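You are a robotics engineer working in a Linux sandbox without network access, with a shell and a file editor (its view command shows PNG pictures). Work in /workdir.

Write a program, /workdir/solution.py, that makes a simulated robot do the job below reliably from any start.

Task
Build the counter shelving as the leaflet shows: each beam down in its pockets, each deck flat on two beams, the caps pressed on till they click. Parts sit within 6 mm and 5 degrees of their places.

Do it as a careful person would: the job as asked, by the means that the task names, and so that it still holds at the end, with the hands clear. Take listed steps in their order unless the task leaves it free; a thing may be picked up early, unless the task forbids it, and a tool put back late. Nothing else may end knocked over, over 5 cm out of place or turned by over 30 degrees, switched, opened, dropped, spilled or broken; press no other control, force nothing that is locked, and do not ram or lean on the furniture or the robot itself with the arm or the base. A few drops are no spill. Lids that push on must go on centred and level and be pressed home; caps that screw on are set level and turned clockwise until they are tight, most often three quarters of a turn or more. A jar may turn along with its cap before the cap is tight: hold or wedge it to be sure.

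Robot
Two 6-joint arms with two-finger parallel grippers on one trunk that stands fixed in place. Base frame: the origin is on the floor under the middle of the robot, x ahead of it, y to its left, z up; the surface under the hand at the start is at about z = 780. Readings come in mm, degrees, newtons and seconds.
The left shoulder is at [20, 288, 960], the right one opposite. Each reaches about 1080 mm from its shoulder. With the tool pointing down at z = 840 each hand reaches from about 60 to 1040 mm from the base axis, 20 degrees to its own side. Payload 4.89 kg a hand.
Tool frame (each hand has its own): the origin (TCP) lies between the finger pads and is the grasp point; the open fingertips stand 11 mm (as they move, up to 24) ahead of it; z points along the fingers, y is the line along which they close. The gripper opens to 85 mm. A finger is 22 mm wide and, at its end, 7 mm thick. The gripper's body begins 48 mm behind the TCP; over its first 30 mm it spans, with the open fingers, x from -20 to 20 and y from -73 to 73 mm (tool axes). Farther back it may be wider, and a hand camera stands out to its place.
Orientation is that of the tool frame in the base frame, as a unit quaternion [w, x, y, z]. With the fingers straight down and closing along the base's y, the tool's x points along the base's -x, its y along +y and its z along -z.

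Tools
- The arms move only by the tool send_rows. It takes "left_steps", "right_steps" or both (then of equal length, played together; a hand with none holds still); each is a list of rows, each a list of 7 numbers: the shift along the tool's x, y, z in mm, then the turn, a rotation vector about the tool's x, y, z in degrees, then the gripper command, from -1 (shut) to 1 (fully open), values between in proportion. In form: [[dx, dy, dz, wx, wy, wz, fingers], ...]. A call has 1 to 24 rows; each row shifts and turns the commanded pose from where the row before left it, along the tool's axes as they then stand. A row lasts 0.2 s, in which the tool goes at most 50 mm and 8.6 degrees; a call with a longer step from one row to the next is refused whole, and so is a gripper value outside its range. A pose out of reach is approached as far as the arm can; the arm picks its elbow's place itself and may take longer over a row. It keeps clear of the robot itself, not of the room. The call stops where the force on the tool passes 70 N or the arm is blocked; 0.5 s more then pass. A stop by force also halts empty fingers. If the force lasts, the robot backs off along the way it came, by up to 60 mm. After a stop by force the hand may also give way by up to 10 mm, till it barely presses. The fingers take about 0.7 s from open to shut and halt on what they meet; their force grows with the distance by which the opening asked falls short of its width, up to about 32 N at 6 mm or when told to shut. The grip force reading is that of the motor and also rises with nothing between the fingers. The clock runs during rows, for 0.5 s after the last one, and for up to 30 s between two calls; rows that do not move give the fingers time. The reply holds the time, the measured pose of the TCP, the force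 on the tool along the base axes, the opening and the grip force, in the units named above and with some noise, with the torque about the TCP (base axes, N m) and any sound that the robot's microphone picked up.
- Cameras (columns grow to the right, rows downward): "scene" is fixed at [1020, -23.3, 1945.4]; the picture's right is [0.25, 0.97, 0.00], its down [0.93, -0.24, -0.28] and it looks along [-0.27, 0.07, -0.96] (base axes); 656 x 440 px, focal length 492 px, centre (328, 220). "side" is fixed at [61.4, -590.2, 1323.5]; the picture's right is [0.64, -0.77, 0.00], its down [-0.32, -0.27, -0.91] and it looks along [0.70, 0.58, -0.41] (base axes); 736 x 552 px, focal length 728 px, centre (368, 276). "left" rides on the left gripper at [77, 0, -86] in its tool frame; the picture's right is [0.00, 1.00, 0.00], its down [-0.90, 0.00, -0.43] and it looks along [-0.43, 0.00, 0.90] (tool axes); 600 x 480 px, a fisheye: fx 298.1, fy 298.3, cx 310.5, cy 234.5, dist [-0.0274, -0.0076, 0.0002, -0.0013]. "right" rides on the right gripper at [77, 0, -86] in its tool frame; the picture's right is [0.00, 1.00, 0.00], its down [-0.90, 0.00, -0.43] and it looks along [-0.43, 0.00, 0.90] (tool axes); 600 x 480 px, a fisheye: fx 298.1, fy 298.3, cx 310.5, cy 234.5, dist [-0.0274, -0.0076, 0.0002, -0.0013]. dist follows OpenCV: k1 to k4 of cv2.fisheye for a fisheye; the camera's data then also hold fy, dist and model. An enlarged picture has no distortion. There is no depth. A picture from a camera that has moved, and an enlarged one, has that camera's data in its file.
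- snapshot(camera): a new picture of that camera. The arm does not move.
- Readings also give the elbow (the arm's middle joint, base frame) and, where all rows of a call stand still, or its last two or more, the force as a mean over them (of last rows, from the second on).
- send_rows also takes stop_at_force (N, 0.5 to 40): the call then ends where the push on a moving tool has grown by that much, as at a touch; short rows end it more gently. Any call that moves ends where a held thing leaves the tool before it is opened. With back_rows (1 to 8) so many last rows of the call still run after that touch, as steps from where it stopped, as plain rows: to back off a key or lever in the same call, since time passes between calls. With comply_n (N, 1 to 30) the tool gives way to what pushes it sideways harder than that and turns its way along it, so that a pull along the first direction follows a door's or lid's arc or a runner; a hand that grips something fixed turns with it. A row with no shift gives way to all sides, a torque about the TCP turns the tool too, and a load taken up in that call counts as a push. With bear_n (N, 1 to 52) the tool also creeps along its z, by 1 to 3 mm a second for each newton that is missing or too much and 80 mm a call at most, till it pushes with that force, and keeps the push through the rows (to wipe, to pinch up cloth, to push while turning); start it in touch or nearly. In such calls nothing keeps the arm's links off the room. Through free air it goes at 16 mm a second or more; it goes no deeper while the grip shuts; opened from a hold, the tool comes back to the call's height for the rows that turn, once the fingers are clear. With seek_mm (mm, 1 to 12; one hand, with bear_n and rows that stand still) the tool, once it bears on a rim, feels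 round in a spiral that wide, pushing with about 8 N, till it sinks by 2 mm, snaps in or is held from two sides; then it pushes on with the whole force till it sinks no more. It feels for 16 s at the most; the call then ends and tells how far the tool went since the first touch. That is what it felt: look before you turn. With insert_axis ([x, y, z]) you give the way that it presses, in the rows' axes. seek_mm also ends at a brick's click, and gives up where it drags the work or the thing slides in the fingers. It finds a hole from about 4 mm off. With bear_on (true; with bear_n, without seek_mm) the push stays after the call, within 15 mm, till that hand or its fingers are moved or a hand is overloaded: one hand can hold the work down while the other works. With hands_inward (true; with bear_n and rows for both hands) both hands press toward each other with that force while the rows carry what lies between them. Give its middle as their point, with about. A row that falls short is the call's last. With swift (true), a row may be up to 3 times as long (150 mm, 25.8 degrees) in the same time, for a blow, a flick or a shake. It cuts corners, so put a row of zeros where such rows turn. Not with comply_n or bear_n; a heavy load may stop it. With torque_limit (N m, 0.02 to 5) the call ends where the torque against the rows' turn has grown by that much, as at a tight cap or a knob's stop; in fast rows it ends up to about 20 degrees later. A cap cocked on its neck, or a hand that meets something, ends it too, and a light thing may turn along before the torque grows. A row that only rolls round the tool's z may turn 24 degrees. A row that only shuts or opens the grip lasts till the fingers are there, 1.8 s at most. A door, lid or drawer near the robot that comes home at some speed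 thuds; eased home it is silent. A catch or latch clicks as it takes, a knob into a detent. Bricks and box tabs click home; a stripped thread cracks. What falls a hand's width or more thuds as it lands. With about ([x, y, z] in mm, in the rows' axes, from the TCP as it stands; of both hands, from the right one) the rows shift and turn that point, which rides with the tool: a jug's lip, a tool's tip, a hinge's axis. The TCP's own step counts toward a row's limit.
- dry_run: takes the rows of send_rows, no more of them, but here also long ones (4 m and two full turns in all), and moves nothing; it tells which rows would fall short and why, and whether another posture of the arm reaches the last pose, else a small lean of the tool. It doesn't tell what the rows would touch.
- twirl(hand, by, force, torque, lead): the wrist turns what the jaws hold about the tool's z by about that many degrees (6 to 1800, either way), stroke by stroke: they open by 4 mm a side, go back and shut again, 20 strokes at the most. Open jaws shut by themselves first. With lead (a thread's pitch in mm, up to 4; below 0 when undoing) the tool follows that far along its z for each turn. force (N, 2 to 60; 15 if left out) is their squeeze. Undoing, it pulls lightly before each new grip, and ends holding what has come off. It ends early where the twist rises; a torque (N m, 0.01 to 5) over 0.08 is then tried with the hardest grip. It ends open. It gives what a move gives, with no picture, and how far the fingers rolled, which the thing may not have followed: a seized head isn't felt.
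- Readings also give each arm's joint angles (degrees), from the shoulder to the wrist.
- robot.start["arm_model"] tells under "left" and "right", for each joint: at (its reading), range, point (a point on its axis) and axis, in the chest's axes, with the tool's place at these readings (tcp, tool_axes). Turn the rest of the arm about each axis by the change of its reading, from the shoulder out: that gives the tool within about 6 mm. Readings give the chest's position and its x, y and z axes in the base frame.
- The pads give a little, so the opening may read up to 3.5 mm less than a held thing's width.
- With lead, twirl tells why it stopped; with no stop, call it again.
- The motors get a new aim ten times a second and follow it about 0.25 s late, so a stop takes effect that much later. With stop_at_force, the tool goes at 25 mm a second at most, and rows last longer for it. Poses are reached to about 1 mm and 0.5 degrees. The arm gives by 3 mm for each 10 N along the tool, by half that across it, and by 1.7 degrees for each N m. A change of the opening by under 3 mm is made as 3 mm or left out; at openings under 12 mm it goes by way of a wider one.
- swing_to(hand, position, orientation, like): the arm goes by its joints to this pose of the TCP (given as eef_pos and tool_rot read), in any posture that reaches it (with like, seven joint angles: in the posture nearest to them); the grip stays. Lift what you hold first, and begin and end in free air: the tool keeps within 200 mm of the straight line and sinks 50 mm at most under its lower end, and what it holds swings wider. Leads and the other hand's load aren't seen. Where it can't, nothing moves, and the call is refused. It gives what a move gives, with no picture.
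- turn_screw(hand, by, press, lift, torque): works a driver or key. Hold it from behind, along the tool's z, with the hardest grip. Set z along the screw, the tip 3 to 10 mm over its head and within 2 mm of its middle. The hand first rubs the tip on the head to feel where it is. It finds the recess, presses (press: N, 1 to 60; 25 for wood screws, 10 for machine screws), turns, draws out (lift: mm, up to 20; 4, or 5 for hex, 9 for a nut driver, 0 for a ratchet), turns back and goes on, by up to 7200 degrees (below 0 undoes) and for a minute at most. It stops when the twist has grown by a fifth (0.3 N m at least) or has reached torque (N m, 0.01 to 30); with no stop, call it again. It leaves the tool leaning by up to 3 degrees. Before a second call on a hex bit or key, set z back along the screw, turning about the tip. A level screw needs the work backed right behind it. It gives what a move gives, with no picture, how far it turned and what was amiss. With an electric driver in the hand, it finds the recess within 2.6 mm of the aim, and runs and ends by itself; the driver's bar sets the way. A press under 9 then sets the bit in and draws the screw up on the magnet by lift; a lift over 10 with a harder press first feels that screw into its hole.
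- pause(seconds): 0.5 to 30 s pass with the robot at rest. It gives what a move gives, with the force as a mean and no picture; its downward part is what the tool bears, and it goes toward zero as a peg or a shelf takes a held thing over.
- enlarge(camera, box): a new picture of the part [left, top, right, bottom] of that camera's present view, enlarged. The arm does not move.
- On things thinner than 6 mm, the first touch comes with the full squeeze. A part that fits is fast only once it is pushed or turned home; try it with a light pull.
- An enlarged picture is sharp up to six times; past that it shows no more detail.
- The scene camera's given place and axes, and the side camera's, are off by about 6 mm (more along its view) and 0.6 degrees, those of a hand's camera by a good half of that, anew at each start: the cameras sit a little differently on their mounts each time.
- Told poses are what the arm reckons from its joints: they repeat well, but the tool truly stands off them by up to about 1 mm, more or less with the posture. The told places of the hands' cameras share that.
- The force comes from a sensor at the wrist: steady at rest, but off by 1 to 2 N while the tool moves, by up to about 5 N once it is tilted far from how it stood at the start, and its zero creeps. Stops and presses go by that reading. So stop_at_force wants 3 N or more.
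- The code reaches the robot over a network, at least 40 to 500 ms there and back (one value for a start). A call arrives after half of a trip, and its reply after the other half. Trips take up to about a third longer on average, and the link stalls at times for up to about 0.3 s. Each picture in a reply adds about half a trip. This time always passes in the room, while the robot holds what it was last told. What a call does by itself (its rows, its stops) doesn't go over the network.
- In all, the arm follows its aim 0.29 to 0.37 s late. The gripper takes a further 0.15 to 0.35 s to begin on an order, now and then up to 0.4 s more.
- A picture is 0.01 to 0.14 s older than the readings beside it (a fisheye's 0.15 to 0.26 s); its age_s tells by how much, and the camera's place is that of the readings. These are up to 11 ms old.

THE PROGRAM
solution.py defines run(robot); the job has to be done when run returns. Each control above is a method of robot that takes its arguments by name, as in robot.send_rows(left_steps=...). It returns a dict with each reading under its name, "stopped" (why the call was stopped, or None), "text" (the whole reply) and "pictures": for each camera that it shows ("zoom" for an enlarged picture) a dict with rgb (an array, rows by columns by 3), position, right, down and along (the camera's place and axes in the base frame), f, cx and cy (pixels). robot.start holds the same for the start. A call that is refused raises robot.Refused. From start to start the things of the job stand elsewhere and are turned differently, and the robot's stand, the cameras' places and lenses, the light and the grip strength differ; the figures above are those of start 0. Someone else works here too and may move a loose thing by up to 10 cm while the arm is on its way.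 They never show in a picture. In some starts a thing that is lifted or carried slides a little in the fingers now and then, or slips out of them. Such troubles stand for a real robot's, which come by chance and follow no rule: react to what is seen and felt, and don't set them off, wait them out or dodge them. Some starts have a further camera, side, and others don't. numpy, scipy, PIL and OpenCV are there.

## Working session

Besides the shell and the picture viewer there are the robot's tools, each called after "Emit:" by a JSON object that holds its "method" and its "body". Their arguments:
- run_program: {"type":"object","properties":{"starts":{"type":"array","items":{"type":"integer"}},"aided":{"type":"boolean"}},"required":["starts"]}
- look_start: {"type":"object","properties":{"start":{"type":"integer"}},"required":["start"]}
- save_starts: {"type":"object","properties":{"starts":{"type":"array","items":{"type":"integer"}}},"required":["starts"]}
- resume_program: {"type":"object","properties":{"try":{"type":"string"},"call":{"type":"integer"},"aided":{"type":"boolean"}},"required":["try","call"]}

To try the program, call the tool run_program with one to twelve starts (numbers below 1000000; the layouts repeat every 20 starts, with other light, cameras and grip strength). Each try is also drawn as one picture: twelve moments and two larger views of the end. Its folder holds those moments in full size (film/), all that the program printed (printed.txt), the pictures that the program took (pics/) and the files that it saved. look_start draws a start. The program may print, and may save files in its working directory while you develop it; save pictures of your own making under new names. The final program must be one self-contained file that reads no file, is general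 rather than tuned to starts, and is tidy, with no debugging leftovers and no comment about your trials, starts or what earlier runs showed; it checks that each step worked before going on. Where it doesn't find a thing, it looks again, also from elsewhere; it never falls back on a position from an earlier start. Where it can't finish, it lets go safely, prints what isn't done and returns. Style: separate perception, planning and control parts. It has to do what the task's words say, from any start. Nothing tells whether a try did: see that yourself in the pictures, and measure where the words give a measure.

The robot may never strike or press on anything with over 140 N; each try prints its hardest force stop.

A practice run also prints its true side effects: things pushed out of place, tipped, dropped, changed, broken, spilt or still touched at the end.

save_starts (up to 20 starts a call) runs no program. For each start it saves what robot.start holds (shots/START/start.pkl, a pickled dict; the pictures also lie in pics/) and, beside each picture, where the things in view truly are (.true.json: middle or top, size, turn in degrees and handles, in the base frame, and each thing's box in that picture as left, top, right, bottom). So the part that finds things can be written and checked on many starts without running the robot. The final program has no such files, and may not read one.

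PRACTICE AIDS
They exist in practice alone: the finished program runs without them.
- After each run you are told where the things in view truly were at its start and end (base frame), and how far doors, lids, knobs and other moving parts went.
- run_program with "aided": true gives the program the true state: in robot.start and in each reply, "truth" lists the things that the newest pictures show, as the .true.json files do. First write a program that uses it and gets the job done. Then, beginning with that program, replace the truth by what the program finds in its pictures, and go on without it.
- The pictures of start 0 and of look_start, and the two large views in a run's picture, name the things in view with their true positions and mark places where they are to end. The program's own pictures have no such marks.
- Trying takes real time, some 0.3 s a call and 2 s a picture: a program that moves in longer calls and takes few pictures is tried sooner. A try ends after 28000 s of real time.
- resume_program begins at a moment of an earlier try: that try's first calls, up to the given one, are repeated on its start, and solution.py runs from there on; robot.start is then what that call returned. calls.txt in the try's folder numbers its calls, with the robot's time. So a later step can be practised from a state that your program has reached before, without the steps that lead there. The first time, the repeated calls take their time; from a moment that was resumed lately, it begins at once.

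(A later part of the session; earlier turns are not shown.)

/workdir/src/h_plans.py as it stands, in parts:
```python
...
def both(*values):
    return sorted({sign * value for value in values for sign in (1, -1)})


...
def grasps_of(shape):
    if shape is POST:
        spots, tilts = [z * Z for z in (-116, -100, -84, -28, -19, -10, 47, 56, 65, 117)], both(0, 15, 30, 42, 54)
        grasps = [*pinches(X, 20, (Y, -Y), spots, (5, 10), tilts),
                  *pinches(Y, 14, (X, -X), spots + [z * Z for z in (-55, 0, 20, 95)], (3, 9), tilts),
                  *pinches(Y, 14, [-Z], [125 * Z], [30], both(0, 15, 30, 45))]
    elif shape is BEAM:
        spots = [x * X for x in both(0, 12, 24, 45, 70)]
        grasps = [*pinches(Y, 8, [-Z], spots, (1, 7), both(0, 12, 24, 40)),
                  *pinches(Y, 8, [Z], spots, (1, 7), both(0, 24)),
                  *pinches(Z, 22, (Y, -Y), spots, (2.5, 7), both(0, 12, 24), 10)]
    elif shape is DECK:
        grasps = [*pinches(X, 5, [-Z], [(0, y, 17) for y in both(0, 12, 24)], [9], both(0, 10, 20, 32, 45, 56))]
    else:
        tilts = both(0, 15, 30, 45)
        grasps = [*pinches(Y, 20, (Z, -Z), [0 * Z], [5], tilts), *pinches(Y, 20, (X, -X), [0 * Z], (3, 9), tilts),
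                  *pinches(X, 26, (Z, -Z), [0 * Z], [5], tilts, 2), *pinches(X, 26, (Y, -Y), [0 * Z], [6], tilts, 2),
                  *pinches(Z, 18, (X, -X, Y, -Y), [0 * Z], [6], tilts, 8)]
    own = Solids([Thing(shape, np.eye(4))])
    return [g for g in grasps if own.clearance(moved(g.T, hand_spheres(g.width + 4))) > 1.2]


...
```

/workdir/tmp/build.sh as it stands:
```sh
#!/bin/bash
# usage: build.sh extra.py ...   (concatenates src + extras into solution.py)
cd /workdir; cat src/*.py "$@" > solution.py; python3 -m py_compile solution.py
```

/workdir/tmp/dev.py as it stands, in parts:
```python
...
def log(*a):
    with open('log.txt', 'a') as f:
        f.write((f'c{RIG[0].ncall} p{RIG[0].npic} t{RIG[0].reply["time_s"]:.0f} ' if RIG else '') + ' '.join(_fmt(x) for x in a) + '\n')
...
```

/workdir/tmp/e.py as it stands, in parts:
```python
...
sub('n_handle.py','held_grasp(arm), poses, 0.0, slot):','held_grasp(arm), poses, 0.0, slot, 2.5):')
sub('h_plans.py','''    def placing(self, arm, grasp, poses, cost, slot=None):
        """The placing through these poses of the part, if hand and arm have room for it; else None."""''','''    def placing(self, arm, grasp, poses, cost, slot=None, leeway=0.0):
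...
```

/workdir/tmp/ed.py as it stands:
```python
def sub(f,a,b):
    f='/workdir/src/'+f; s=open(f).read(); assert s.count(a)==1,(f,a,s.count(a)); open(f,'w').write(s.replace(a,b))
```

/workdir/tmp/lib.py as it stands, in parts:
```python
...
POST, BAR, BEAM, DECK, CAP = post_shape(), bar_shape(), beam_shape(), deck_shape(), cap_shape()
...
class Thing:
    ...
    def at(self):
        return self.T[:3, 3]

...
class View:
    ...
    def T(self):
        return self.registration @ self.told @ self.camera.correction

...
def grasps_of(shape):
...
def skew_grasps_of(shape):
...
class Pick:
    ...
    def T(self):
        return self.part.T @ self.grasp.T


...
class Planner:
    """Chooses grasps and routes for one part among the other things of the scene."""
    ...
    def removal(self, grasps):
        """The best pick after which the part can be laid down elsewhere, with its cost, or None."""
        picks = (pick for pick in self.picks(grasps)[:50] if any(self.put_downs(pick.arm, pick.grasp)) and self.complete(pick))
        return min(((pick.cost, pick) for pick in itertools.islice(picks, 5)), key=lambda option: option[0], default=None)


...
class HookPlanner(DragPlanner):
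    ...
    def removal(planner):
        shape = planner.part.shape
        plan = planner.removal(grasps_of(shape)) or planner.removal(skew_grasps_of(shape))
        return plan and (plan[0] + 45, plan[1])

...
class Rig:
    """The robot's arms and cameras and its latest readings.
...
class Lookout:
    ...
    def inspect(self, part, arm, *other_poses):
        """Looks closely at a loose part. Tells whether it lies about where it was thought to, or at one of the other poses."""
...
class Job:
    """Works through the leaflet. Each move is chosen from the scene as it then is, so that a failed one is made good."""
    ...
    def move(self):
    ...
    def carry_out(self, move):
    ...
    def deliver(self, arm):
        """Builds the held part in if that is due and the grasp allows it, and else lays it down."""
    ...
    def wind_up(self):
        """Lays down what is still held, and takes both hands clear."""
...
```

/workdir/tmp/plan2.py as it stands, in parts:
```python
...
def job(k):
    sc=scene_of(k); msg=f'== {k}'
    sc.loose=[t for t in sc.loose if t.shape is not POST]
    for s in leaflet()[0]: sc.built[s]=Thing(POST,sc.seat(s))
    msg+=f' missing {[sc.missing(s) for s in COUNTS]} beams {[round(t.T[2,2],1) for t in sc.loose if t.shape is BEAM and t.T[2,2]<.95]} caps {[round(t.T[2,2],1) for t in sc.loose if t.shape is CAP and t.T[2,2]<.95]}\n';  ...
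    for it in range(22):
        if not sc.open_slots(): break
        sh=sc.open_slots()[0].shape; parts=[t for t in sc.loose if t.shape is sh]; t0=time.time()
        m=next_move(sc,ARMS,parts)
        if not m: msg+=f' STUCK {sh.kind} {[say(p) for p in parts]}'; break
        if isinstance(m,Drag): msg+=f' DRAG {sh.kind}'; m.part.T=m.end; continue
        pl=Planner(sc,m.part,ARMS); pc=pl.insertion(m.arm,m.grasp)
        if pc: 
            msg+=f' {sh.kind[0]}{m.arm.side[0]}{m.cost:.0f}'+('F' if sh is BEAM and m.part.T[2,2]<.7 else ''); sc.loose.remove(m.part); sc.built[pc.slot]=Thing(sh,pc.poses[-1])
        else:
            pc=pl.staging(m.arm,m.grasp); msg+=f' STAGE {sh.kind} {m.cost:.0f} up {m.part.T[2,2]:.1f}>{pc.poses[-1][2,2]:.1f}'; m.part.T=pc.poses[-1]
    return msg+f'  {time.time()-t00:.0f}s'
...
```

```bash
cd /workdir/tmp; export OMP_NUM_THREADS=1; python3 - <<'E'
from ed import sub
sub('h_plans.py','''[(0, y, 17) for y in both(0, 12, 24)]''','''[y * Y + 17 * Z for y in both(0, 12, 24)]''')
E
timeout 570 python3 u5.py
```

```text
== 0: - [0 x1047 P6 1s] [45 x1019 P6 1s] [90 x952 P5 2s]
== 1: - [0 x985 P5 2s] [45 x957 P5 2s] [90 x890 P5 2s]
== 2: [-45 x1000 P6 1s] [0 x1028 P6 1s] [45 x1000 P6 2s] [90 x933 P5 2s]
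== 3: [-45 x1029 P75 1s] [0 x1064 DP75 5s] [45 x1060 DP6 3s] [90 x962 P76 1s]
== 4: [-45 x995 P92 2s] [0 x1023 P7 1s] [45 x995 P6 4s] [90 x928 P5 3s]
== 5: [-45 x1024 P89 0s] [0 x1015 DP89 4s] [45 x1024 P77 1s] [90 x957 P75 4s]
== 6: - [0 x1035 P6 1s] [45 x1008 P91 2s] [90 x940 P5 2s]
== 7: - [0 x982 P5 1s] [45 x955 P5 1s] [90 x887 P5 1s]
== 8: [-45 x1048 P6 1s] [0 x1076 P7 0s] [45 x996 DP5 6s] [90 x928 DP5 11s]
== 9: [-45 x966 P75 1s] [0 x994 P5 1s] [45 x966 P5 1s] [90 x899 P5 1s]
== 10: [-45 x980 P5 1s] [0 x1008 P5 1s] [45 x980 P77 4s] [90 x913 P5 1s]
== 11: [-45 x1015 P6 1s] [0 x1042 P75 2s] [45 x1055 DP6 5s] [90 x892 DP5 15s]
== 12: [-45 x990 P5 1s] [0 x1018 P6 1s] [45 x990 P6 1s] [90 x923 P5 1s]
== 13: [-45 x957 DP5 7s] [0 x1091 DP76 4s] [45 x1034 P89 0s] [90 x967 P5 1s]
== 15: [-45 x1028 DP77 4s] [0 x1044 P89 0s] [45 x1016 P6 0s] [90 x949 P5 2s]
== 16: [-45 x1061 P75 1s] [0 x1057 DP6 5s] [45 x1095 DP18 3s] [90 x936 DP5 9s]
== 17: [-45 x990 P5 2s] [0 x1017 P6 1s] [45 x953 DP5 9s] [90 x922 P5 2s]
== 18: - [0 x1042 DP75 5s] [45 x1014 P91 1s] [90 x947 P5 1s]
== 19: [-45 x1015 P17 0s] [0 x1042 P6 1s] [45 x1015 P5 1s] [90 x947 P5 1s]
```

```bash
cd /workdir/tmp; export OMP_NUM_THREADS=1; cat > e45.py <<'E'
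def run(robot):
    job = Job(Rig(robot))
    job.move()
    sc = job.scene
    decks = sorted((p for p in sc.loose if p.shape is DECK), key=lambda p: -p.at[0])
    beam = min((p for p in sc.loose if p.shape is BEAM), key=lambda p: p.at[0])
    def finish():
        for _ in range(3):
            arm = next((a for a in job.arms if a.load), None)
            if arm:
                try: job.deliver(arm)
                except Trouble as t: log('TROUBLE', t)
    for part, least in ((decks[0], 52), (decks[1], 52), (decks[0], 38), (beam, 0)):
        try:
            job.lookout.inspect(part, min(job.arms, key=lambda a: np.linalg.norm(a.shoulder - part.at))) if part in sc.loose else None
            if part not in sc.loose:
                part = max((p for p in sc.loose if p.shape is DECK), key=lambda p: p.at[0]); job.lookout.inspect(part, job.arms[1])
            grasps = [g for g in skew_grasps_of(DECK) if g.cost > least and g.T[2, 2] > -0.75] if least else grasps_of(BEAM)
            plan = Planner(sc, part, job.arms).removal(grasps)
            log('PLAN', plan and plan[0], plan and [P[:3, 3] - plan[1].T[:3, 3] for P in plan[1].lifts], plan and plan[1].opening)
            if plan: job.carry_out(plan[1]); finish()
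        except Trouble as t:
            log('TROUBLE', t)
    job.wind_up()
E
cd ..; tmp/build.sh tmp/dev.py tmp/e45.py
```

```text
(no output)
```

Emit:
{"method": "run_program", "body": {"starts": [8]}}

```text
start 8: the program ran to its end; ended at 253 s after 118 calls; force stops 0; side effects: none; picture: runs/050_start8/film.png
truly, at the start (base frame, mm): shelving post middle [974.0, -42.0, 789.0], turned -122.0 degrees; shelving post middle [948.0, -149.0, 794.0], turned -113.0 degrees; shelving post middle [977.0, -242.0, 905.0], turned -6.0 degrees; shelving post middle [894.0, -352.0, 793.0], turned 101.0 degrees; shelving beam middle [780.0, -230.0, 799.0], turned -90.0 degrees; shelving beam middle [747.0, -230.0, 799.0], turned -90.0 degrees; shelving beam middle [714.0, -230.0, 799.0], turned -90.0 degrees; shelving beam middle [681.0, -230.0, 799.0], turned -90.0 degrees; shelving beam middle [648.0, -230.0, 799.0], turned -90.0 degrees; shelving beam middle [615.0, -230.0, 799.0], turned -90.0 degrees; shelving deck middle [649.0, 425.0, 806.0], turned -90.0 degrees; shelving deck middle [765.0, 425.0, 806.0], turned -90.0 degrees; shelving deck middle [981.0, 437.0, 803.0], turned 37.0 degrees; post cap middle [581.0, 315.0, 789.0], turned -111.0 degrees; post cap middle [688.0, 269.0, 797.0], turned 155.0 degrees; post cap middle [635.0, -82.0, 797.0], turned -90.0 degrees
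truly, at the end (base frame, mm): shelving post middle [974.0, -42.0, 789.0], turned -122.0 degrees; shelving post middle [948.0, -149.0, 794.0], turned -113.0 degrees; shelving post middle [977.0, -242.0, 905.0], turned -6.0 degrees; shelving post middle [894.0, -352.0, 793.0], turned 101.0 degrees; shelving beam middle [780.0, -230.0, 799.0], turned -90.0 degrees; shelving beam middle [747.0, -230.0, 799.0], turned -90.0 degrees; shelving beam middle [714.0, -230.0, 799.0], turned -90.0 degrees; shelving beam middle [681.0, -230.0, 799.0], turned -90.0 degrees; shelving beam middle [648.0, -230.0, 799.0], turned -90.0 degrees; shelving beam middle [693.0, -420.0, 791.0], turned 180.0 degrees; shelving deck middle [626.0, 419.0, 806.0], turned -73.0 degrees; shelving deck middle [740.0, 623.0, 799.0], turned 0.0 degrees; shelving deck middle [885.0, 434.0, 807.0], turned 90.0 degrees; post cap middle [581.0, 315.0, 789.0], turned -111.0 degrees; post cap middle [688.0, 269.0, 797.0], turned 155.0 degrees; post cap middle [635.0, -82.0, 797.0], turned -90.0 degrees
```

```bash
cd /workdir; cut -c1-220 runs/050_start8/log.txt | tail -45
```

```text
c41 p18 t98 inspect deck [980.2 438.5 789.8] [0.76 0.75 0.73] [[1.38 0.60] [1.45 0.66] [1.45 0.67]]
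c41 p18 t98 PLAN 60.2 [[0.00 0.00 60.0]] 42.6
c41 p18 t98 MOVE Pick deck [980.5 437.7 790.9 -0.99 3.50 37.5] left 60.2 [-11.6 36.9 33.1 55.8 125.3 -23.1]
c45 p19 t107 glance 0.65 63.9 [0.34 -0.16 0.14] 0.15
c47 p19 t111 approach None [0.05 0.66 -0.39 0.22 0.05 0.49] [-1.00 -0.80 1.10]
c48 p19 t112 shut 5.20 5 [-0.70 -0.30 0.70] 30.7
c49 p19 t116 lifted 4.80 [-0.30 -0.50 -0.40]
c50 p20 t116 load 1 False 0.65 22.2 [0.11 1.40 -0.18 -1.41 -0.26 -0.08]
c50 p20 t116 STAGE [875.0 435.5 795.0 0.00 0.00 90.0]
c52 p21 t119 load 1 False 0.59 24.0 [0.05 0.58 1.69 -2.02 0.05 0.03]
c54 p21 t124 put down -0.27
c61 p23 t134 inspect deck [764.7 427.2 794.2] [0.77 0.75 0.74] [[1.31 0.21] [1.33 0.23] [1.33 0.23]]
c61 p23 t134 PLAN 64.6 [[0.00 0.00 60.0]] 42.6
c61 p23 t134 MOVE Pick deck [765.4 426.4 795.0 0.63 0.19 90.1] left 64.6 [-11.6 36.9 33.1 55.8 125.3 -23.1]
c64 p24 t141 glance 0.75 74.3 [-0.22 -0.14 0.47] 1.35
c66 p24 t145 approach None [-0.13 0.27 0.18 -0.12 -0.17 -0.55] [0.30 -1.00 -0.10]
c67 p24 t147 shut 5.20 5 [0.80 -1.00 0.30] 31.0
c68 p24 t150 lifted 5.20 [1.30 -0.80 -1.10]
c69 p25 t150 load 1 False 0.68 21.6 [-0.02 1.01 -0.10 -0.95 0.06 0.02]
c69 p25 t150 STAGE [740.0 615.5 787.0 0.00 0.00 180.0]
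c71 p26 t155 load 1 False 0.81 14.7 [-0.00 -0.05 0.14 0.17 0.01 0.00]
c73 p26 t160 put down -0.09
c80 p28 t170 inspect deck [880.1 435.4 796.1] [-0.10 0.33 0.32] [[0.30 0.17] [17.0 11.6] [17.0 11.6]]
c80 p28 t170   wider 0.73 [901.1 439.7 794.6]
c80 p28 t170 PLAN 44.9 [[0.00 0.00 60.0]] 33.8
c80 p28 t170 MOVE Pick deck [901.1 439.7 794.6 -0.19 -0.03 101.3] left 44.9 [8.12 27.3 33.1 127.0 76.3 -52.6]
c84 p29 t180 glance 0.58 58.1 [-2.00 -0.98 -0.21] 2.00
c86 p29 t184 approach None [0.73 -0.15 -0.38 -0.09 -0.21 -0.28] [-0.40 -1.00 1.10]
c87 p29 t185 shut 5.20 5 [-1.50 -0.60 1.80] 30.2
c88 p29 t189 lifted 4.80 [-0.70 -0.60 -0.60]
c89 p30 t189 load 1 False 0.72 25.1 [0.10 3.29 1.98 -0.34 0.12 0.08]
c89 p30 t189 STAGE [875.0 435.5 795.0 0.00 0.00 90.0]
c91 p31 t192 load 1 False 0.65 20.1 [-0.01 0.38 0.16 -0.04 -0.03 -0.01]
c93 p31 t196 put down 1.89
c101 p33 t213 inspect beam [615.2 -228.7 804.6] [0.80 0.81 0.79] [[4.76 6.02] [4.77 6.67] [4.77 6.67]]
c101 p33 t213 PLAN 21.3 [[0.00 0.00 12.0] [70.0 0.00 60.0]] 24
c101 p33 t213 MOVE Pick beam [615.6 -229.3 799.9 -1.20 -1.56 89.9] right 21.3 [9.98 0.00 25.9 -0.00 -156.0 -0.00]
c105 p34 t223 glance 0.76 91.5 [-1.19 0.03 0.13] 0.65
c107 p34 t227 approach None [-0.55 -0.17 -0.17 -0.38 -0.03 -0.33] [0.10 -1.30 0.10]
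c108 p34 t229 shut 8.10 8 [0.00 -1.40 -0.20] 32.7
c110 p34 t235 lifted 8.10 [-0.40 -1.50 -1.10]
c111 p35 t235 load 1 False 0.65 44.2 [0.08 0.04 -0.04 -0.03 -0.00 0.08]
c111 p35 t235 STAGE [695.0 -419.5 791.0 0.00 0.00 0.00]
c113 p36 t241 load 1 False 0.84 53.0 [0.01 0.57 0.02 -0.04 0.00 -0.01]
c115 p36 t246 put down 1.00
```

```bash
cd /workdir/tmp; export OMP_NUM_THREADS=1; sed -i 's/ missing {\[sc.missing(s) for s in COUNTS\]}//' plan2.py; timeout 575 python3 plan2.py 2>&1 | cut -c1-220
```

```text
== 0 beams [] caps []
 br5 br12 dl5 br10 br12 dl5 br13 bl18 dl5 cr3 cr3 cl24 cl3  92s
== 1 beams [] caps []
 br15 br16 dl5 br13 br14 dl5 br15 br18 dr14 cl2 cr3 cr5 cr13  113s
== 2 beams [np.float64(0.9)] caps [np.float64(0.9)]
 br13 br16 dl5 br16 br20 dl5 br33 br21 dl5 cr3 cr10 cl12 cr13  74s
== 3 beams [] caps [np.float64(0.9)]
 br14 br14 dl5 br15 bl16 dl5 br15 br19 dl6 cr3 cr2 cr11 cl11  132s
== 4 beams [] caps []
 br14 br14 dl5 br13 br13 dl5 br17 br19 STUCK deck []  73s
== 5 beams [] caps []
 br14 br14 dl5 br11 br11 dl5 br13 br18 dl5 cl3 cr2 cr3 cr11  93s
== 6 beams [] caps [np.float64(0.9)]
 br14 br15 dl5 br9 br12 dl5 br11 br15 dl5 cl2 cr2 cr2 cr10  142s
== 7 beams [np.float64(0.9), np.float64(0.2), np.float64(0.9)] caps [np.float64(-0.0)]
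 br16 br18 dl5 br19 br20 dl5 br21 br4F dl5 cl2 cr3 cr3 cr16  82s
== 8 beams [] caps []
 br10 br11 dl5 br10 br10 dl5 br6 br13 dl5 cr3 cr3 cl5 cr13  150s
== 9 beams [] caps [np.float64(0.9)]
 br11 br16 dl5 br18 STUCK beam []  30s
== 10 beams [] caps [np.float64(-0.0)]
 br13 br13 dl5 br10 br14 dl5 br20 STUCK beam []  61s
== 11 beams [np.float64(-0.3), np.float64(-0.6)] caps []
 bl-4F br15 dl5 br14 br14 dl5 br31 DRAG beam br-17F dl5 cr3 cl3 cr8 cl12  64s
```

```bash
cd /workdir; tmp/build.sh tmp/dev.py; cp -r src tmp/src_051; tail -5 solution.py | cut -c1-100; grep -c "def run" solution.py
```

```text
    if not job.scene or any(a.load for a in job.arms): return
    n = len(job.scene.built); dump(job.rig, job.scene, f'state_c{job.rig.ncall}.pkl', True); log('CH
T0 = time.time()
def resume_job(robot, name, call):
    job = Job(resumed(robot, name)); job.lookout.scene = restore(job.rig, f'/workdir/runs/{name}/sta
1
```

Emit:
{"method": "run_program", "body": {"starts": [212,216,219,204,211,209]}}

```text
start 212: the program ran to its end; ended at 1490 s after 729 calls; force stops 0; side effects: none; picture: runs/051_start212/film.png
truly, at the start (base frame, mm): shelving post middle [715.0, -258.0, 813.0], turned 78.0 degrees; shelving post middle [805.0, -376.0, 823.0], turned 46.0 degrees; shelving post middle [968.0, -363.0, 793.0], turned -146.0 degrees; shelving post middle [936.0, -131.0, 805.0], turned -46.0 degrees; shelving beam middle [780.0, -380.0, 799.0], turned -90.0 degrees; shelving beam middle [747.0, -380.0, 799.0], turned -90.0 degrees; shelving beam middle [714.0, -380.0, 799.0], turned -90.0 degrees; shelving beam middle [681.0, -380.0, 799.0], turned -90.0 degrees; shelving beam middle [648.0, -380.0, 799.0], turned -90.0 degrees;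 shelving beam middle [615.0, -380.0, 799.0], turned -90.0 degrees; shelving deck middle [659.0, 259.0, 806.0], turned 92.0 degrees; shelving deck middle [765.0, 275.0, 806.0], turned -90.0 degrees; shelving deck middle [922.0, 360.0, 803.0], turned 90.0 degrees; post cap middle [580.0, 128.0, 789.0], turned -70.0 degrees; post cap middle [638.0, 127.0, 797.0], turned 152.0 degrees; post cap middle [633.0, -234.0, 797.0], turned -93.0 degrees
truly, at the end (base frame, mm): shelving post middle [620.0, 60.0, 921.0], turned -90.0 degrees; shelving post middle [700.0, 59.0, 921.0], turned -90.0 degrees; shelving post middle [700.0, -160.0, 921.0], turned 89.0 degrees; shelving post middle [620.0, -160.0, 921.0], turned -90.0 degrees; shelving beam middle [700.0, -49.0, 869.0], turned 90.0 degrees; shelving beam middle [700.0, -51.0, 1019.0], turned -90.0 degrees; shelving beam middle [620.0, -51.0, 869.0], turned -90.0 degrees; shelving beam middle [620.0, -49.0, 944.0], turned -90.0 degrees; shelving beam middle [700.0, -50.0, 944.0], turned -90.0 degrees; shelving beam middle [620.0, -50.0, 1019.0], turned -90.0 degrees; shelving deck middle [660.0, -50.0, 967.0], turned 90.0 degrees; shelving deck middle [661.0, -50.0, 892.0], turned -90.0 degrees; shelving deck middle [660.0, -50.0, 1042.0], turned 90.0 degrees; post cap middle [700.0, -160.0, 1043.0], turned -90.0 degrees; post cap middle [700.0, 59.0, 1043.0], turned -89.0 degrees; post cap middle [620.0, -160.0, 1043.0], turned -90.0 degrees
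The shelving is built.

start 216: the program ran to its end; ended at 1045 s after 401 calls; force stops 0; side effects: none; picture: runs/051_start216/film.png
truly, at the start (base frame, mm): shelving post middle [792.0, -171.0, 807.0], turned 95.0 degrees; shelving post middle [755.0, -410.0, 802.0], turned -179.0 degrees; shelving post middle [1047.0, -170.0, 789.0], turned -126.0 degrees; shelving post middle [867.0, -590.0, 796.0], turned 44.0 degrees; shelving beam middle [830.0, -280.0, 799.0], turned -90.0 degrees; shelving beam middle [797.0, -280.0, 799.0], turned -90.0 degrees; shelving beam middle [764.0, -280.0, 799.0], turned -90.0 degrees; shelving beam middle [731.0, -280.0, 799.0], turned -90.0 degrees; shelving beam middle [698.0, -280.0, 799.0], turned -90.0 degrees; shelving beam middle [664.0, -280.0, 799.0], turned -90.0 degrees; shelving deck middle [688.0, 394.0, 806.0], turned 77.0 degrees; shelving deck middle [815.0, 375.0, 806.0], turned -90.0 degrees; shelving deck middle [994.0, 442.0, 803.0], turned -147.0 degrees; post cap middle [685.0, 232.0, 797.0], turned -90.0 degrees; post cap middle [729.0, 223.0, 797.0], turned -39.0 degrees; post cap middle [685.0, -132.0, 797.0], turned -90.0 degrees
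truly, at the end (base frame, mm): shelving post middle [748.0, -61.0, 921.0], turned -90.0 degrees; shelving post middle [749.0, 159.0, 921.0], turned -90.0 degrees; shelving post middle [669.0, 160.0, 921.0], turned 90.0 degrees; shelving post middle [867.0, -590.0, 796.0], turned 44.0 degrees; shelving beam middle [830.0, -280.0, 799.0], turned -90.0 degrees; shelving beam middle [797.0, -280.0, 799.0], turned -90.0 degrees; shelving beam middle [764.0, -280.0, 799.0], turned -90.0 degrees; shelving beam middle [731.0, -280.0, 799.0], turned -90.0 degrees; shelving beam middle [698.0, -280.0, 799.0], turned -90.0 degrees; shelving beam middle [666.0, -280.0, 799.0], turned -90.0 degrees; shelving deck middle [688.0, 394.0, 806.0], turned 77.0 degrees; shelving deck middle [815.0, 375.0, 806.0], turned -90.0 degrees; shelving deck middle [994.0, 442.0, 803.0], turned -147.0 degrees; post cap middle [685.0, 232.0, 797.0], turned -90.0 degrees; post cap middle [729.0, 223.0, 797.0], turned -39.0 degrees; post cap middle [685.0, -132.0, 797.0], turned -90.0 degrees
Not done: front right post, rear beam of level 1, front beam of level 1, deck of level 1, rear beam of level 2, front beam of level 2, deck of level 2, rear beam of level 3, front beam of level 3, deck of level 3, rear left cap, rear right cap, front left cap, front right cap

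start 219: the program ran to its end; ended at 2039 s after 928 calls; force stops 0; side effects: none; picture: runs/051_start219/film.png
truly, at the start (base frame, mm): shelving post middle [856.0, -157.0, 811.0], turned -156.0 degrees; shelving post middle [765.0, -250.0, 816.0], turned 179.0 degrees; shelving post middle [976.0, 20.0, 787.0], turned -174.0 degrees; shelving post middle [859.0, -264.0, 913.0], turned 96.0 degrees; shelving beam middle [780.0, -280.0, 799.0], turned -90.0 degrees; shelving beam middle [747.0, -280.0, 799.0], turned -90.0 degrees; shelving beam middle [715.0, -280.0, 799.0], turned -90.0 degrees; shelving beam middle [682.0, -280.0, 799.0], turned -90.0 degrees; shelving beam middle [649.0, -280.0, 799.0], turned -90.0 degrees; shelving beam middle [615.0, -280.0, 799.0], turned -90.0 degrees; shelving deck middle [657.0, 407.0, 806.0], turned 92.0 degrees; shelving deck middle [759.0, 376.0, 806.0], turned -90.0 degrees; shelving deck middle [949.0, 380.0, 805.0], turned 98.0 degrees; post cap middle [578.0, 234.0, 790.0], turned 105.0 degrees; post cap middle [697.0, 232.0, 797.0], turned -90.0 degrees; post cap middle [634.0, -132.0, 797.0], turned -90.0 degrees
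truly, at the end (base frame, mm): shelving post middle [698.0, -60.0, 921.0], turned 90.0 degrees; shelving post middle [617.0, 159.0, 921.0], turned 90.0 degrees; shelving post middle [617.0, -60.0, 921.0], turned 90.0 degrees; shelving post middle [697.0, 160.0, 921.0], turned 91.0 degrees; shelving beam middle [617.0, 50.0, 1019.0], turned -90.0 degrees; shelving beam middle [698.0, 51.0, 1019.0], turned -90.0 degrees; shelving beam middle [698.0, 52.0, 944.0], turned -90.0 degrees; shelving beam middle [698.0, 50.0, 869.0], turned -90.0 degrees; shelving beam middle [617.0, 50.0, 869.0], turned -90.0 degrees; shelving beam middle [617.0, 50.0, 944.0], turned -90.0 degrees; shelving deck middle [657.0, 51.0, 967.0], turned 90.0 degrees; shelving deck middle [657.0, 50.0, 892.0], turned -90.0 degrees; shelving deck middle [656.0, 51.0, 1042.0], turned -90.0 degrees; post cap middle [617.0, -60.0, 1043.0], turned -90.0 degrees; post cap middle [617.0, 159.0, 1043.0], turned -90.0 degrees; post cap middle [697.0, 160.0, 1043.0], turned -90.0 degrees
The shelving is built.

start 204: the program ran to its end; ended at 1643 s after 734 calls; force stops 0; side effects: none; picture: runs/051_start204/film.png
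truly, at the start (base frame, mm): shelving post middle [840.0, -314.0, 825.0], turned -92.0 degrees; shelving post middle [981.0, -42.0, 789.0], turned 79.0 degrees; shelving post middle [963.0, -177.0, 789.0], turned 13.0 degrees; shelving post middle [750.0, -168.0, 819.0], turned -122.0 degrees; shelving beam middle [780.0, -280.0, 799.0], turned -90.0 degrees; shelving beam middle [747.0, -280.0, 799.0], turned -90.0 degrees; shelving beam middle [714.0, -280.0, 799.0], turned -90.0 degrees; shelving beam middle [681.0, -280.0, 799.0], turned -90.0 degrees; shelving beam middle [648.0, -280.0, 799.0], turned -90.0 degrees; shelving beam middle [615.0, -280.0, 799.0], turned -90.0 degrees; shelving deck middle [649.0, 375.0, 806.0], turned -90.0 degrees; shelving deck middle [765.0, 375.0, 806.0], turned -90.0 degrees; shelving deck middle [928.0, 445.0, 803.0], turned -23.0 degrees; post cap middle [651.0, 246.0, 797.0], turned 146.0 degrees; post cap middle [700.0, 232.0, 797.0], turned -90.0 degrees; post cap middle [635.0, -132.0, 797.0], turned -90.0 degrees
truly, at the end (base frame, mm): shelving post middle [699.0, 159.0, 921.0], turned 89.0 degrees; shelving post middle [617.0, -59.0, 921.0], turned 89.0 degrees; shelving post middle [619.0, 160.0, 921.0], turned 89.0 degrees; shelving post middle [697.0, -60.0, 921.0], turned 89.0 degrees; shelving beam middle [698.0, 51.0, 1019.0], turned 89.0 degrees; shelving beam middle [698.0, 49.0, 869.0], turned -91.0 degrees; shelving beam middle [618.0, 50.0, 944.0], turned -90.0 degrees; shelving beam middle [618.0, 50.0, 869.0], turned 90.0 degrees; shelving beam middle [698.0, 49.0, 944.0], turned -91.0 degrees; shelving beam middle [618.0, 51.0, 1019.0], turned -90.0 degrees; shelving deck middle [658.0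, 51.0, 1042.0], turned -90.0 degrees; shelving deck middle [658.0, 50.0, 967.0], turned -91.0 degrees; shelving deck middle [658.0, 50.0, 892.0], turned -90.0 degrees; post cap middle [699.0, 159.0, 1043.0], turned 90.0 degrees; post cap middle [696.0, -59.0, 1043.0], turned -91.0 degrees; post cap middle [617.0, -59.0, 1043.0], turned -90.0 degrees
The shelving is built.

start 211: the program ran to its end; ended at 1872 s after 924 calls; force stops 0; side effects: none; picture: runs/051_start211/film.png
truly, at the start (base frame, mm): shelving post middle [735.0, -232.0, 821.0], turned 93.0 degrees; shelving post middle [998.0, -196.0, 787.0], turned 19.0 degrees; shelving post middle [951.0, -247.0, 905.0], turned 103.0 degrees; shelving post middle [925.0, -378.0, 795.0], turned -96.0 degrees; shelving beam middle [768.0, -277.0, 798.0], turned -90.0 degrees; shelving beam middle [747.0, -279.0, 799.0], turned -90.0 degrees; shelving beam middle [714.0, -280.0, 799.0], turned -90.0 degrees; shelving beam middle [681.0, -280.0, 799.0], turned -90.0 degrees; shelving beam middle [648.0, -280.0, 799.0], turned -90.0 degrees; shelving beam middle [571.0, -274.0, 786.0], turned -81.0 degrees; shelving deck middle [649.0, 374.0, 806.0], turned -90.0 degrees; shelving deck middle [759.0, 375.0, 806.0], turned -89.0 degrees; shelving deck middle [947.0, 408.0, 803.0], turned -151.0 degrees; post cap middle [621.0, 249.0, 797.0], turned -87.0 degrees; post cap middle [685.0, 249.0, 797.0], turned 15.0 degrees; post cap middle [636.0, -132.0, 797.0], turned -90.0 degrees
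truly, at the end (base frame, mm): shelving post middle [695.0, -61.0, 921.0], turned -91.0 degrees; shelving post middle [615.0, -60.0, 921.0], turned -90.0 degrees; shelving post middle [697.0, 158.0, 921.0], turned 90.0 degrees; shelving post middle [617.0, 159.0, 921.0], turned 89.0 degrees; shelving beam middle [616.0, 50.0, 1019.0], turned 89.0 degrees; shelving beam middle [696.0, 49.0, 1019.0], turned 89.0 degrees; shelving beam middle [616.0, 50.0, 944.0], turned -91.0 degrees; shelving beam middle [696.0, 48.0, 944.0], turned -91.0 degrees; shelving beam middle [616.0, 49.0, 869.0], turned 89.0 degrees; shelving beam middle [696.0, 49.0, 869.0], turned 89.0 degrees; shelving deck middle [657.0, 48.0, 1042.0], turned -90.0 degrees; shelving deck middle [656.0, 49.0, 967.0], turned -91.0 degrees; shelving deck middle [656.0, 50.0, 892.0], turned -91.0 degrees; post cap middle [615.0, -59.0, 1043.0], turned -90.0 degrees; post cap middle [697.0, 158.0, 1043.0], turned 90.0 degrees; post cap middle [695.0, -61.0, 1043.0], turned -91.0 degrees
The shelving is built.

start 209: the program ran to its end; ended at 1581 s after 798 calls; force stops 0; side effects: none; picture: runs/051_start209/film.png
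truly, at the start (base frame, mm): shelving post middle [712.0, -173.0, 829.0], turned -115.0 degrees; shelving post middle [816.0, -257.0, 826.0], turned 75.0 degrees; shelving post middle [981.0, -4.0, 789.0], turned 31.0 degrees; shelving post middle [773.0, -262.0, 821.0], turned -153.0 degrees; shelving beam middle [780.0, -280.0, 799.0], turned -90.0 degrees; shelving beam middle [747.0, -280.0, 799.0], turned -90.0 degrees; shelving beam middle [714.0, -280.0, 799.0], turned -90.0 degrees; shelving beam middle [681.0, -280.0, 799.0], turned -90.0 degrees; shelving beam middle [811.0, -283.0, 799.0], turned 88.0 degrees; shelving beam middle [615.0, -280.0, 799.0], turned -90.0 degrees; shelving deck middle [649.0, 375.0, 806.0], turned -90.0 degrees; shelving deck middle [765.0, 375.0, 806.0], turned -90.0 degrees; shelving deck middle [900.0, 390.0, 806.0], turned 108.0 degrees; post cap middle [580.0, 255.0, 793.0], turned 118.0 degrees; post cap middle [637.0, 251.0, 797.0], turned -44.0 degrees; post cap middle [635.0, -131.0, 797.0], turned -91.0 degrees
truly, at the end (base frame, mm): shelving post middle [699.0, 159.0, 921.0], turned 90.0 degrees; shelving post middle [698.0, -61.0, 921.0], turned -90.0 degrees; shelving post middle [618.0, -60.0, 921.0], turned 90.0 degrees; shelving post middle [619.0, 159.0, 921.0], turned 89.0 degrees; shelving beam middle [698.0, 48.0, 1019.0], turned -90.0 degrees; shelving beam middle [619.0, 50.0, 869.0], turned 90.0 degrees; shelving beam middle [619.0, 50.0, 944.0], turned -90.0 degrees; shelving beam middle [698.0, 48.0, 944.0], turned -90.0 degrees; shelving beam middle [699.0, 50.0, 869.0], turned -90.0 degrees; shelving beam middle [618.0, 50.0, 1019.0], turned -90.0 degrees; shelving deck middle [658.0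, 51.0, 967.0], turned 89.0 degrees; shelving deck middle [658.0, 50.0, 1042.0], turned 90.0 degrees; shelving deck middle [659.0, 49.0, 892.0], turned 90.0 degrees; post cap middle [619.0, 159.0, 1043.0], turned -90.0 degrees; post cap middle [699.0, 159.0, 1043.0], turned -90.0 degrees; post cap middle [618.0, -60.0, 1043.0], turned -90.0 degrees
The shelving is built.
```

```bash
cd /workdir; grep -v -E "  post |shelving |align|load |  drag|CHECKP" runs/051_start216/log.txt | cut -c1-200 | awk 'NR<=8 || NR>22' | head -70
```

```text
c36 p16 t70 found post 4
c36 p16 t70 found beam 6
c36 p16 t70 found deck 3
c36 p16 t70 found cap 4
c41 p18 t112 inspect post [754.6 -410.3 801.2] [0.71 0.69 0.43 0.29 0.33] [[0.66 0.26] [0.70 0.28] [3.22 150.1] [75.1 0.31] [74.2 3.48]]
c41 p18 t112 MOVE Pick post [754.7 -410.5 801.8 126.7 1.36 -126.7] right 3.30 [-17.8 0.00 12.3 155.9 0.00 90.0]
c44 p19 t119 glance 0.72 89.9 [0.15 -0.28 0.09] 0.11
c46 p19 t124 approach None [-0.52 0.56 0.02 0.18 0.00 0.31] [-3.00 1.30 1.30]
c99 p40 t236 descend 6 True [0.03 -0.15 -0.07] [-0.80 -3.40 3.40] [0.24 0.31 0.39]
c103 p42 t240 SEATED rear right post 0.84 155.9 [0.12 -0.01 -0.03 -0.09 0.03 -0.00]
c111 p44 t286 inspect post [1047.2 -169.7 787.9] [0.83 0.82 0.80 0.47 0.54] [[1.80 1.26] [1.85 1.47] [1.84 1.49] [75.7 1.39] [75.3 1.72]]
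c111 p44 t286 MOVE Drag post [1046.6 -170.8 789.2 46.7 -94.4 -94.5] right 91.3 [1064.1 -365.9 789.2 25.8 -111.0 -111.8] True [1076.5 -206.1 820.2]
c115 p45 t301 glance 0.70 29.2 [0.07 -0.28 -0.28] 0.29
c118 p45 t307 touch True [0.54 -0.41 -1.40] [0.10 -0.10 0.60]
c131 p47 t332 inspect post [1052.8 -240.5 789.2] [0.04 0.06 0.11 -0.03 -0.04 -0.12] [[0.30 0.81] [3.37 8.84] [35.5 177.8] [48.0 83.1] [75.7 8.30] [74.9 9.89]]
c131 p47 t332   wider 0.78 [1052.1 -211.0 788.2]
c131 p47 t332 MOVE Drag post [1052.1 -211.0 788.2 -85.4 -31.6 34.8] right 91.3 [1024.0 -317.7 788.2 -89.1 -6.74 9.67] True [1105.2 -276.6 818.7]
c134 p48 t354 glance 0.86 59.4 [-0.29 -0.06 -0.09] 0.21
c137 p48 t360 touch True [0.17 -0.88 -1.09] [0.30 -0.10 0.70]
c149 p50 t384 inspect post [1040.8 -253.7 788.2] [0.10 0.11 -0.03 -0.03 -0.00 -0.12] [[0.74 2.12] [5.92 3.67] [22.4 34.7] [36.7 179.2] [78.8 3.69] [72.8 3.85]]
c149 p50 t384   wider 0.75 [1046.7 -227.0 789.1]
c149 p50 t384 MOVE Drag post [1046.7 -227.0 789.1 30.3 -107.8 -108.3] right 91.3 [1008.5 -304.6 789.1 0.44 -124.9 -126.4] True [1102.6 -325.1 821.5]
c153 p51 t410 glance 0.78 71.8 [0.28 0.23 -0.72] 0.46
c156 p51 t416 touch True [-0.30 -0.05 -1.70] [0.20 0.00 0.80]
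c167 p53 t438 inspect post [1034.0 -252.9 789.1] [0.19 0.17 0.20 -0.03 0.01 0.05] [[0.55 1.07] [0.76 2.70] [12.2 50.7] [25.9 8.57] [75.4 3.96] [75.3 3.10]]
c167 p53 t438   wider 0.72 [1038.7 -235.2 788.4]
c167 p53 t438 MOVE Drag post [1038.7 -235.2 788.4 21.9 -113.2 -113.8] right 91.2 [1109.5 -248.7 788.4 12.5 122.0 123.7] False [950.6 -156.1 811.3]
c171 p54 t464 glance 0.84 137.0 [-0.06 -0.21 -0.40] 0.04
c175 p54 t476 push [142.3 3.43 1.19] [142.3 3.28 0.00] [-5.40 0.50 1.50]
c181 p56 t487 inspect post [1109.5 -248.7 788.4] [0.58 0.56 0.81 -0.03 0.28 0.34] [[1.82 1.87] [2.07 1.95] [20.3 2.26] [57.2 55.7] [74.7 2.30] [77.1 1.98]]
c181 p56 t487 MOVE Drag post [1114.0 -229.0 787.3 9.35 123.2 123.4] right 90.9 [1048.4 -301.9 787.3 29.2 111.1 111.4] True [1089.2 -331.7 818.9]
c189 p57 t521 touch True [0.90 -0.11 -1.15] [0.90 -0.20 0.90]
c204 p59 t550 inspect post [1048.4 -301.9 787.3] [0.05 0.06 -0.03 -0.03 -0.03 -0.10] [[0.72 0.10] [4.08 5.11] [44.0 99.3] [136.4 53.6] [72.4 8.12] [77.8 4.34]]
c204 p59 t550   wider 0.68 [1021.4 -288.8 785.8]
c204 p59 t550 MOVE Pick post [1021.4 -288.8 785.8 -90.0 8.04 -12.2] right 63.7 [0.00 -18.3 36.2 -28.2 -28.2 -86.8]
c208 p60 t575 glance 0.87 112.4 [0.34 0.12 0.32] 1.08
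c210 p60 t580 approach None [-0.42 -0.54 -0.01 -0.01 -0.16 -0.11] [-3.30 -1.20 0.10]
c211 p60 t582 shut 20.0 20 [-3.60 -0.40 0.30] 32.0
c212 p60 t586 lifted 20.0 [-3.00 -0.20 -2.90]
c213 p61 t586 STAGE [740.0 -560.6 787.0 -29.6 110.4 -110.4]
c218 p62 t603 put down -1.06
c225 p64 t618 inspect post [740.1 -561.2 785.9] [0.87 0.85 0.84 0.60 0.40] [[1.04 0.67] [1.09 0.94] [1.09 0.93] [75.7 1.00] [74.9 0.94]]
c225 p64 t618 MOVE Pick post [739.7 -561.1 786.8 -29.0 110.3 -109.8] right 7.80 [-0.00 -21.6 2.21 -90.7 -90.7 -52.4]
c228 p65 t625 glance 0.83 124.8 [0.18 0.15 0.14] 0.18
c230 p65 t630 approach None [0.23 0.05 -0.44 0.01 0.07 -0.12] [0.20 -0.40 -0.10]
c231 p65 t632 shut 20.0 20 [0.40 -1.00 0.30] 31.6
c232 p65 t636 lifted 20.0 [0.10 -0.80 -2.20]
c233 p66 t636 INSERT front left post 0.00
c236 p66 t650 watched True [0.70 253.5 135.6]
c248 p73 t666 descend 6 True [-0.70 0.37 -0.27] [-5.20 3.00 0.60] [-0.42 -0.53 -0.23]
c252 p75 t670 SEATED front left post 0.77 195.9 [-0.29 0.05 0.52 -0.08 -0.05 -0.08]
c257 p77 t697 inspect post [866.1 -590.4 795.6] [0.78 0.77 0.75 0.47 0.39] [[0.39 0.04] [0.39 0.06] [0.39 179.9] [75.8 0.19] [75.3 0.34]]
c257 p77 t697 HOOK PICK None
c291 p93 t777 HOOK PICK None
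c327 p109 t863 HOOK PICK None
c363 p125 t950 HOOK PICK None
```

```bash
cd /workdir; for r in 212 219 204 211 209; do echo == $r; grep -E "TROUBLE|LOST|thud|Drag beam|Drag deck|Drag cap|HOOK|gone" runs/051_start$r/log.txt | cut -c1-170 | head -14; done
```

```text
== 212
== 219
c625 p235 t1473    reply [heard: thud stopped in row 9 (right hand): the held thing left the tool; the commanded pose is now the measured one] [heard]
c625 p235 t1473 LOST [683.1 -114.5 1164.1]
c631 p238 t1486 TROUBLE a part has slipped out of the right hand
c714 p278 t1620 TROUBLE the shelving isn't where it was
c883 p342 t1938 TROUBLE the fingers didn't shut on a cap
== 204
c266 p90 t643 gone cap [635.6 -131.6 797.5] 0.01
== 211
c153 p55 t355    reply [heard: thud stopped in row 9 (right hand): the held thing left the tool; the commanded pose is now the measured one] [heard]
c153 p55 t355 LOST [1047.8 -387.2 1105.9]
c159 p58 t370 TROUBLE a part has slipped out of the right hand
c496 p192 t1039 MOVE Drag beam [767.0 -277.8 798.4 -92.8 -93.4 49.7] right 90.2 [736.7 -438.3 798.4 -99.2 -84.0 44.6] True [762.5 -336.7 827.4]
c514 p195 t1079 MOVE Drag beam [767.2 -277.8 797.8 -92.4 -92.6 50.8] right 90.2 [736.8 -438.2 797.8 -98.6 -83.2 45.6] True [769.7 -335.9 827.2]
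c531 p198 t1113 MOVE Drag beam [767.2 -279.1 797.1 -88.6 -88.8 54.2] right 90.2 [736.8 -439.6 797.1 -94.5 -79.8 48.7] True [757.6 -341.8 826.1]
c548 p201 t1155 MOVE Drag beam [766.6 -279.2 796.6 -89.8 -89.8 53.6] right 90.2 [736.2 -439.7 796.6 -95.8 -80.6 48.2] True [762.9 -337.8 826.1]
c565 p204 t1196 MOVE Drag beam [766.6 -279.6 796.9 -87.5 -87.5 55.8] right 90.2 [736.2 -440.1 796.9 -93.3 -78.5 50.1] True [757.7 -341.6 826.3]
c582 p207 t1236 MOVE Drag beam [767.2 -279.8 797.3 -91.4 -91.4 51.9] right 90.2 [736.8 -440.3 797.3 -97.5 -82.1 46.6] True [756.1 -354.4 826.7]
c600 p210 t1277 MOVE Drag beam [766.8 -280.2 796.5 -93.7 -93.7 49.5] right 90.2 [736.3 -440.7 796.5 -100.0 -84.3 44.5] True [759.5 -359.8 826.1]
c617 p213 t1311 HOOK PICK None
c617 p213 t1311 MOVE Drag beam [766.8 -280.1 797.2 -90.1 -90.2 53.1] right 90.2 [708.0 -427.2 797.2 -101.4 -71.8 42.3] True [755.4 -353.9 826.6]
c634 p216 t1351 MOVE Drag beam [766.9 -280.5 796.8 -92.2 -92.3 51.0] right 90.2 [708.0 -427.6 796.8 -103.8 -73.5 40.6] True [765.4 -362.5 826.2]
c651 p219 t1385 MOVE Drag beam [766.3 -281.0 796.9 -86.9 -87.0 55.8] right 90.2 [707.4 -428.0 796.9 -97.6 -69.2 44.3] True [758.4 -360.0 825.8]
== 209
c247 p91 t534 TROUBLE the right hand met something
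c460 p174 t945 LOST [767.5 361.4 1018.1]
c466 p177 t958 TROUBLE a part has slipped out of the left hand
c600 p231 t1218    reply [heard: thud stopped in row 6 (left hand): the held thing left the tool; the commanded pose is now the measured one] [heard]
c600 p231 t1218 LOST [769.0 286.5 1075.2]
c606 p234 t1232 TROUBLE a part has slipped out of the left hand
```

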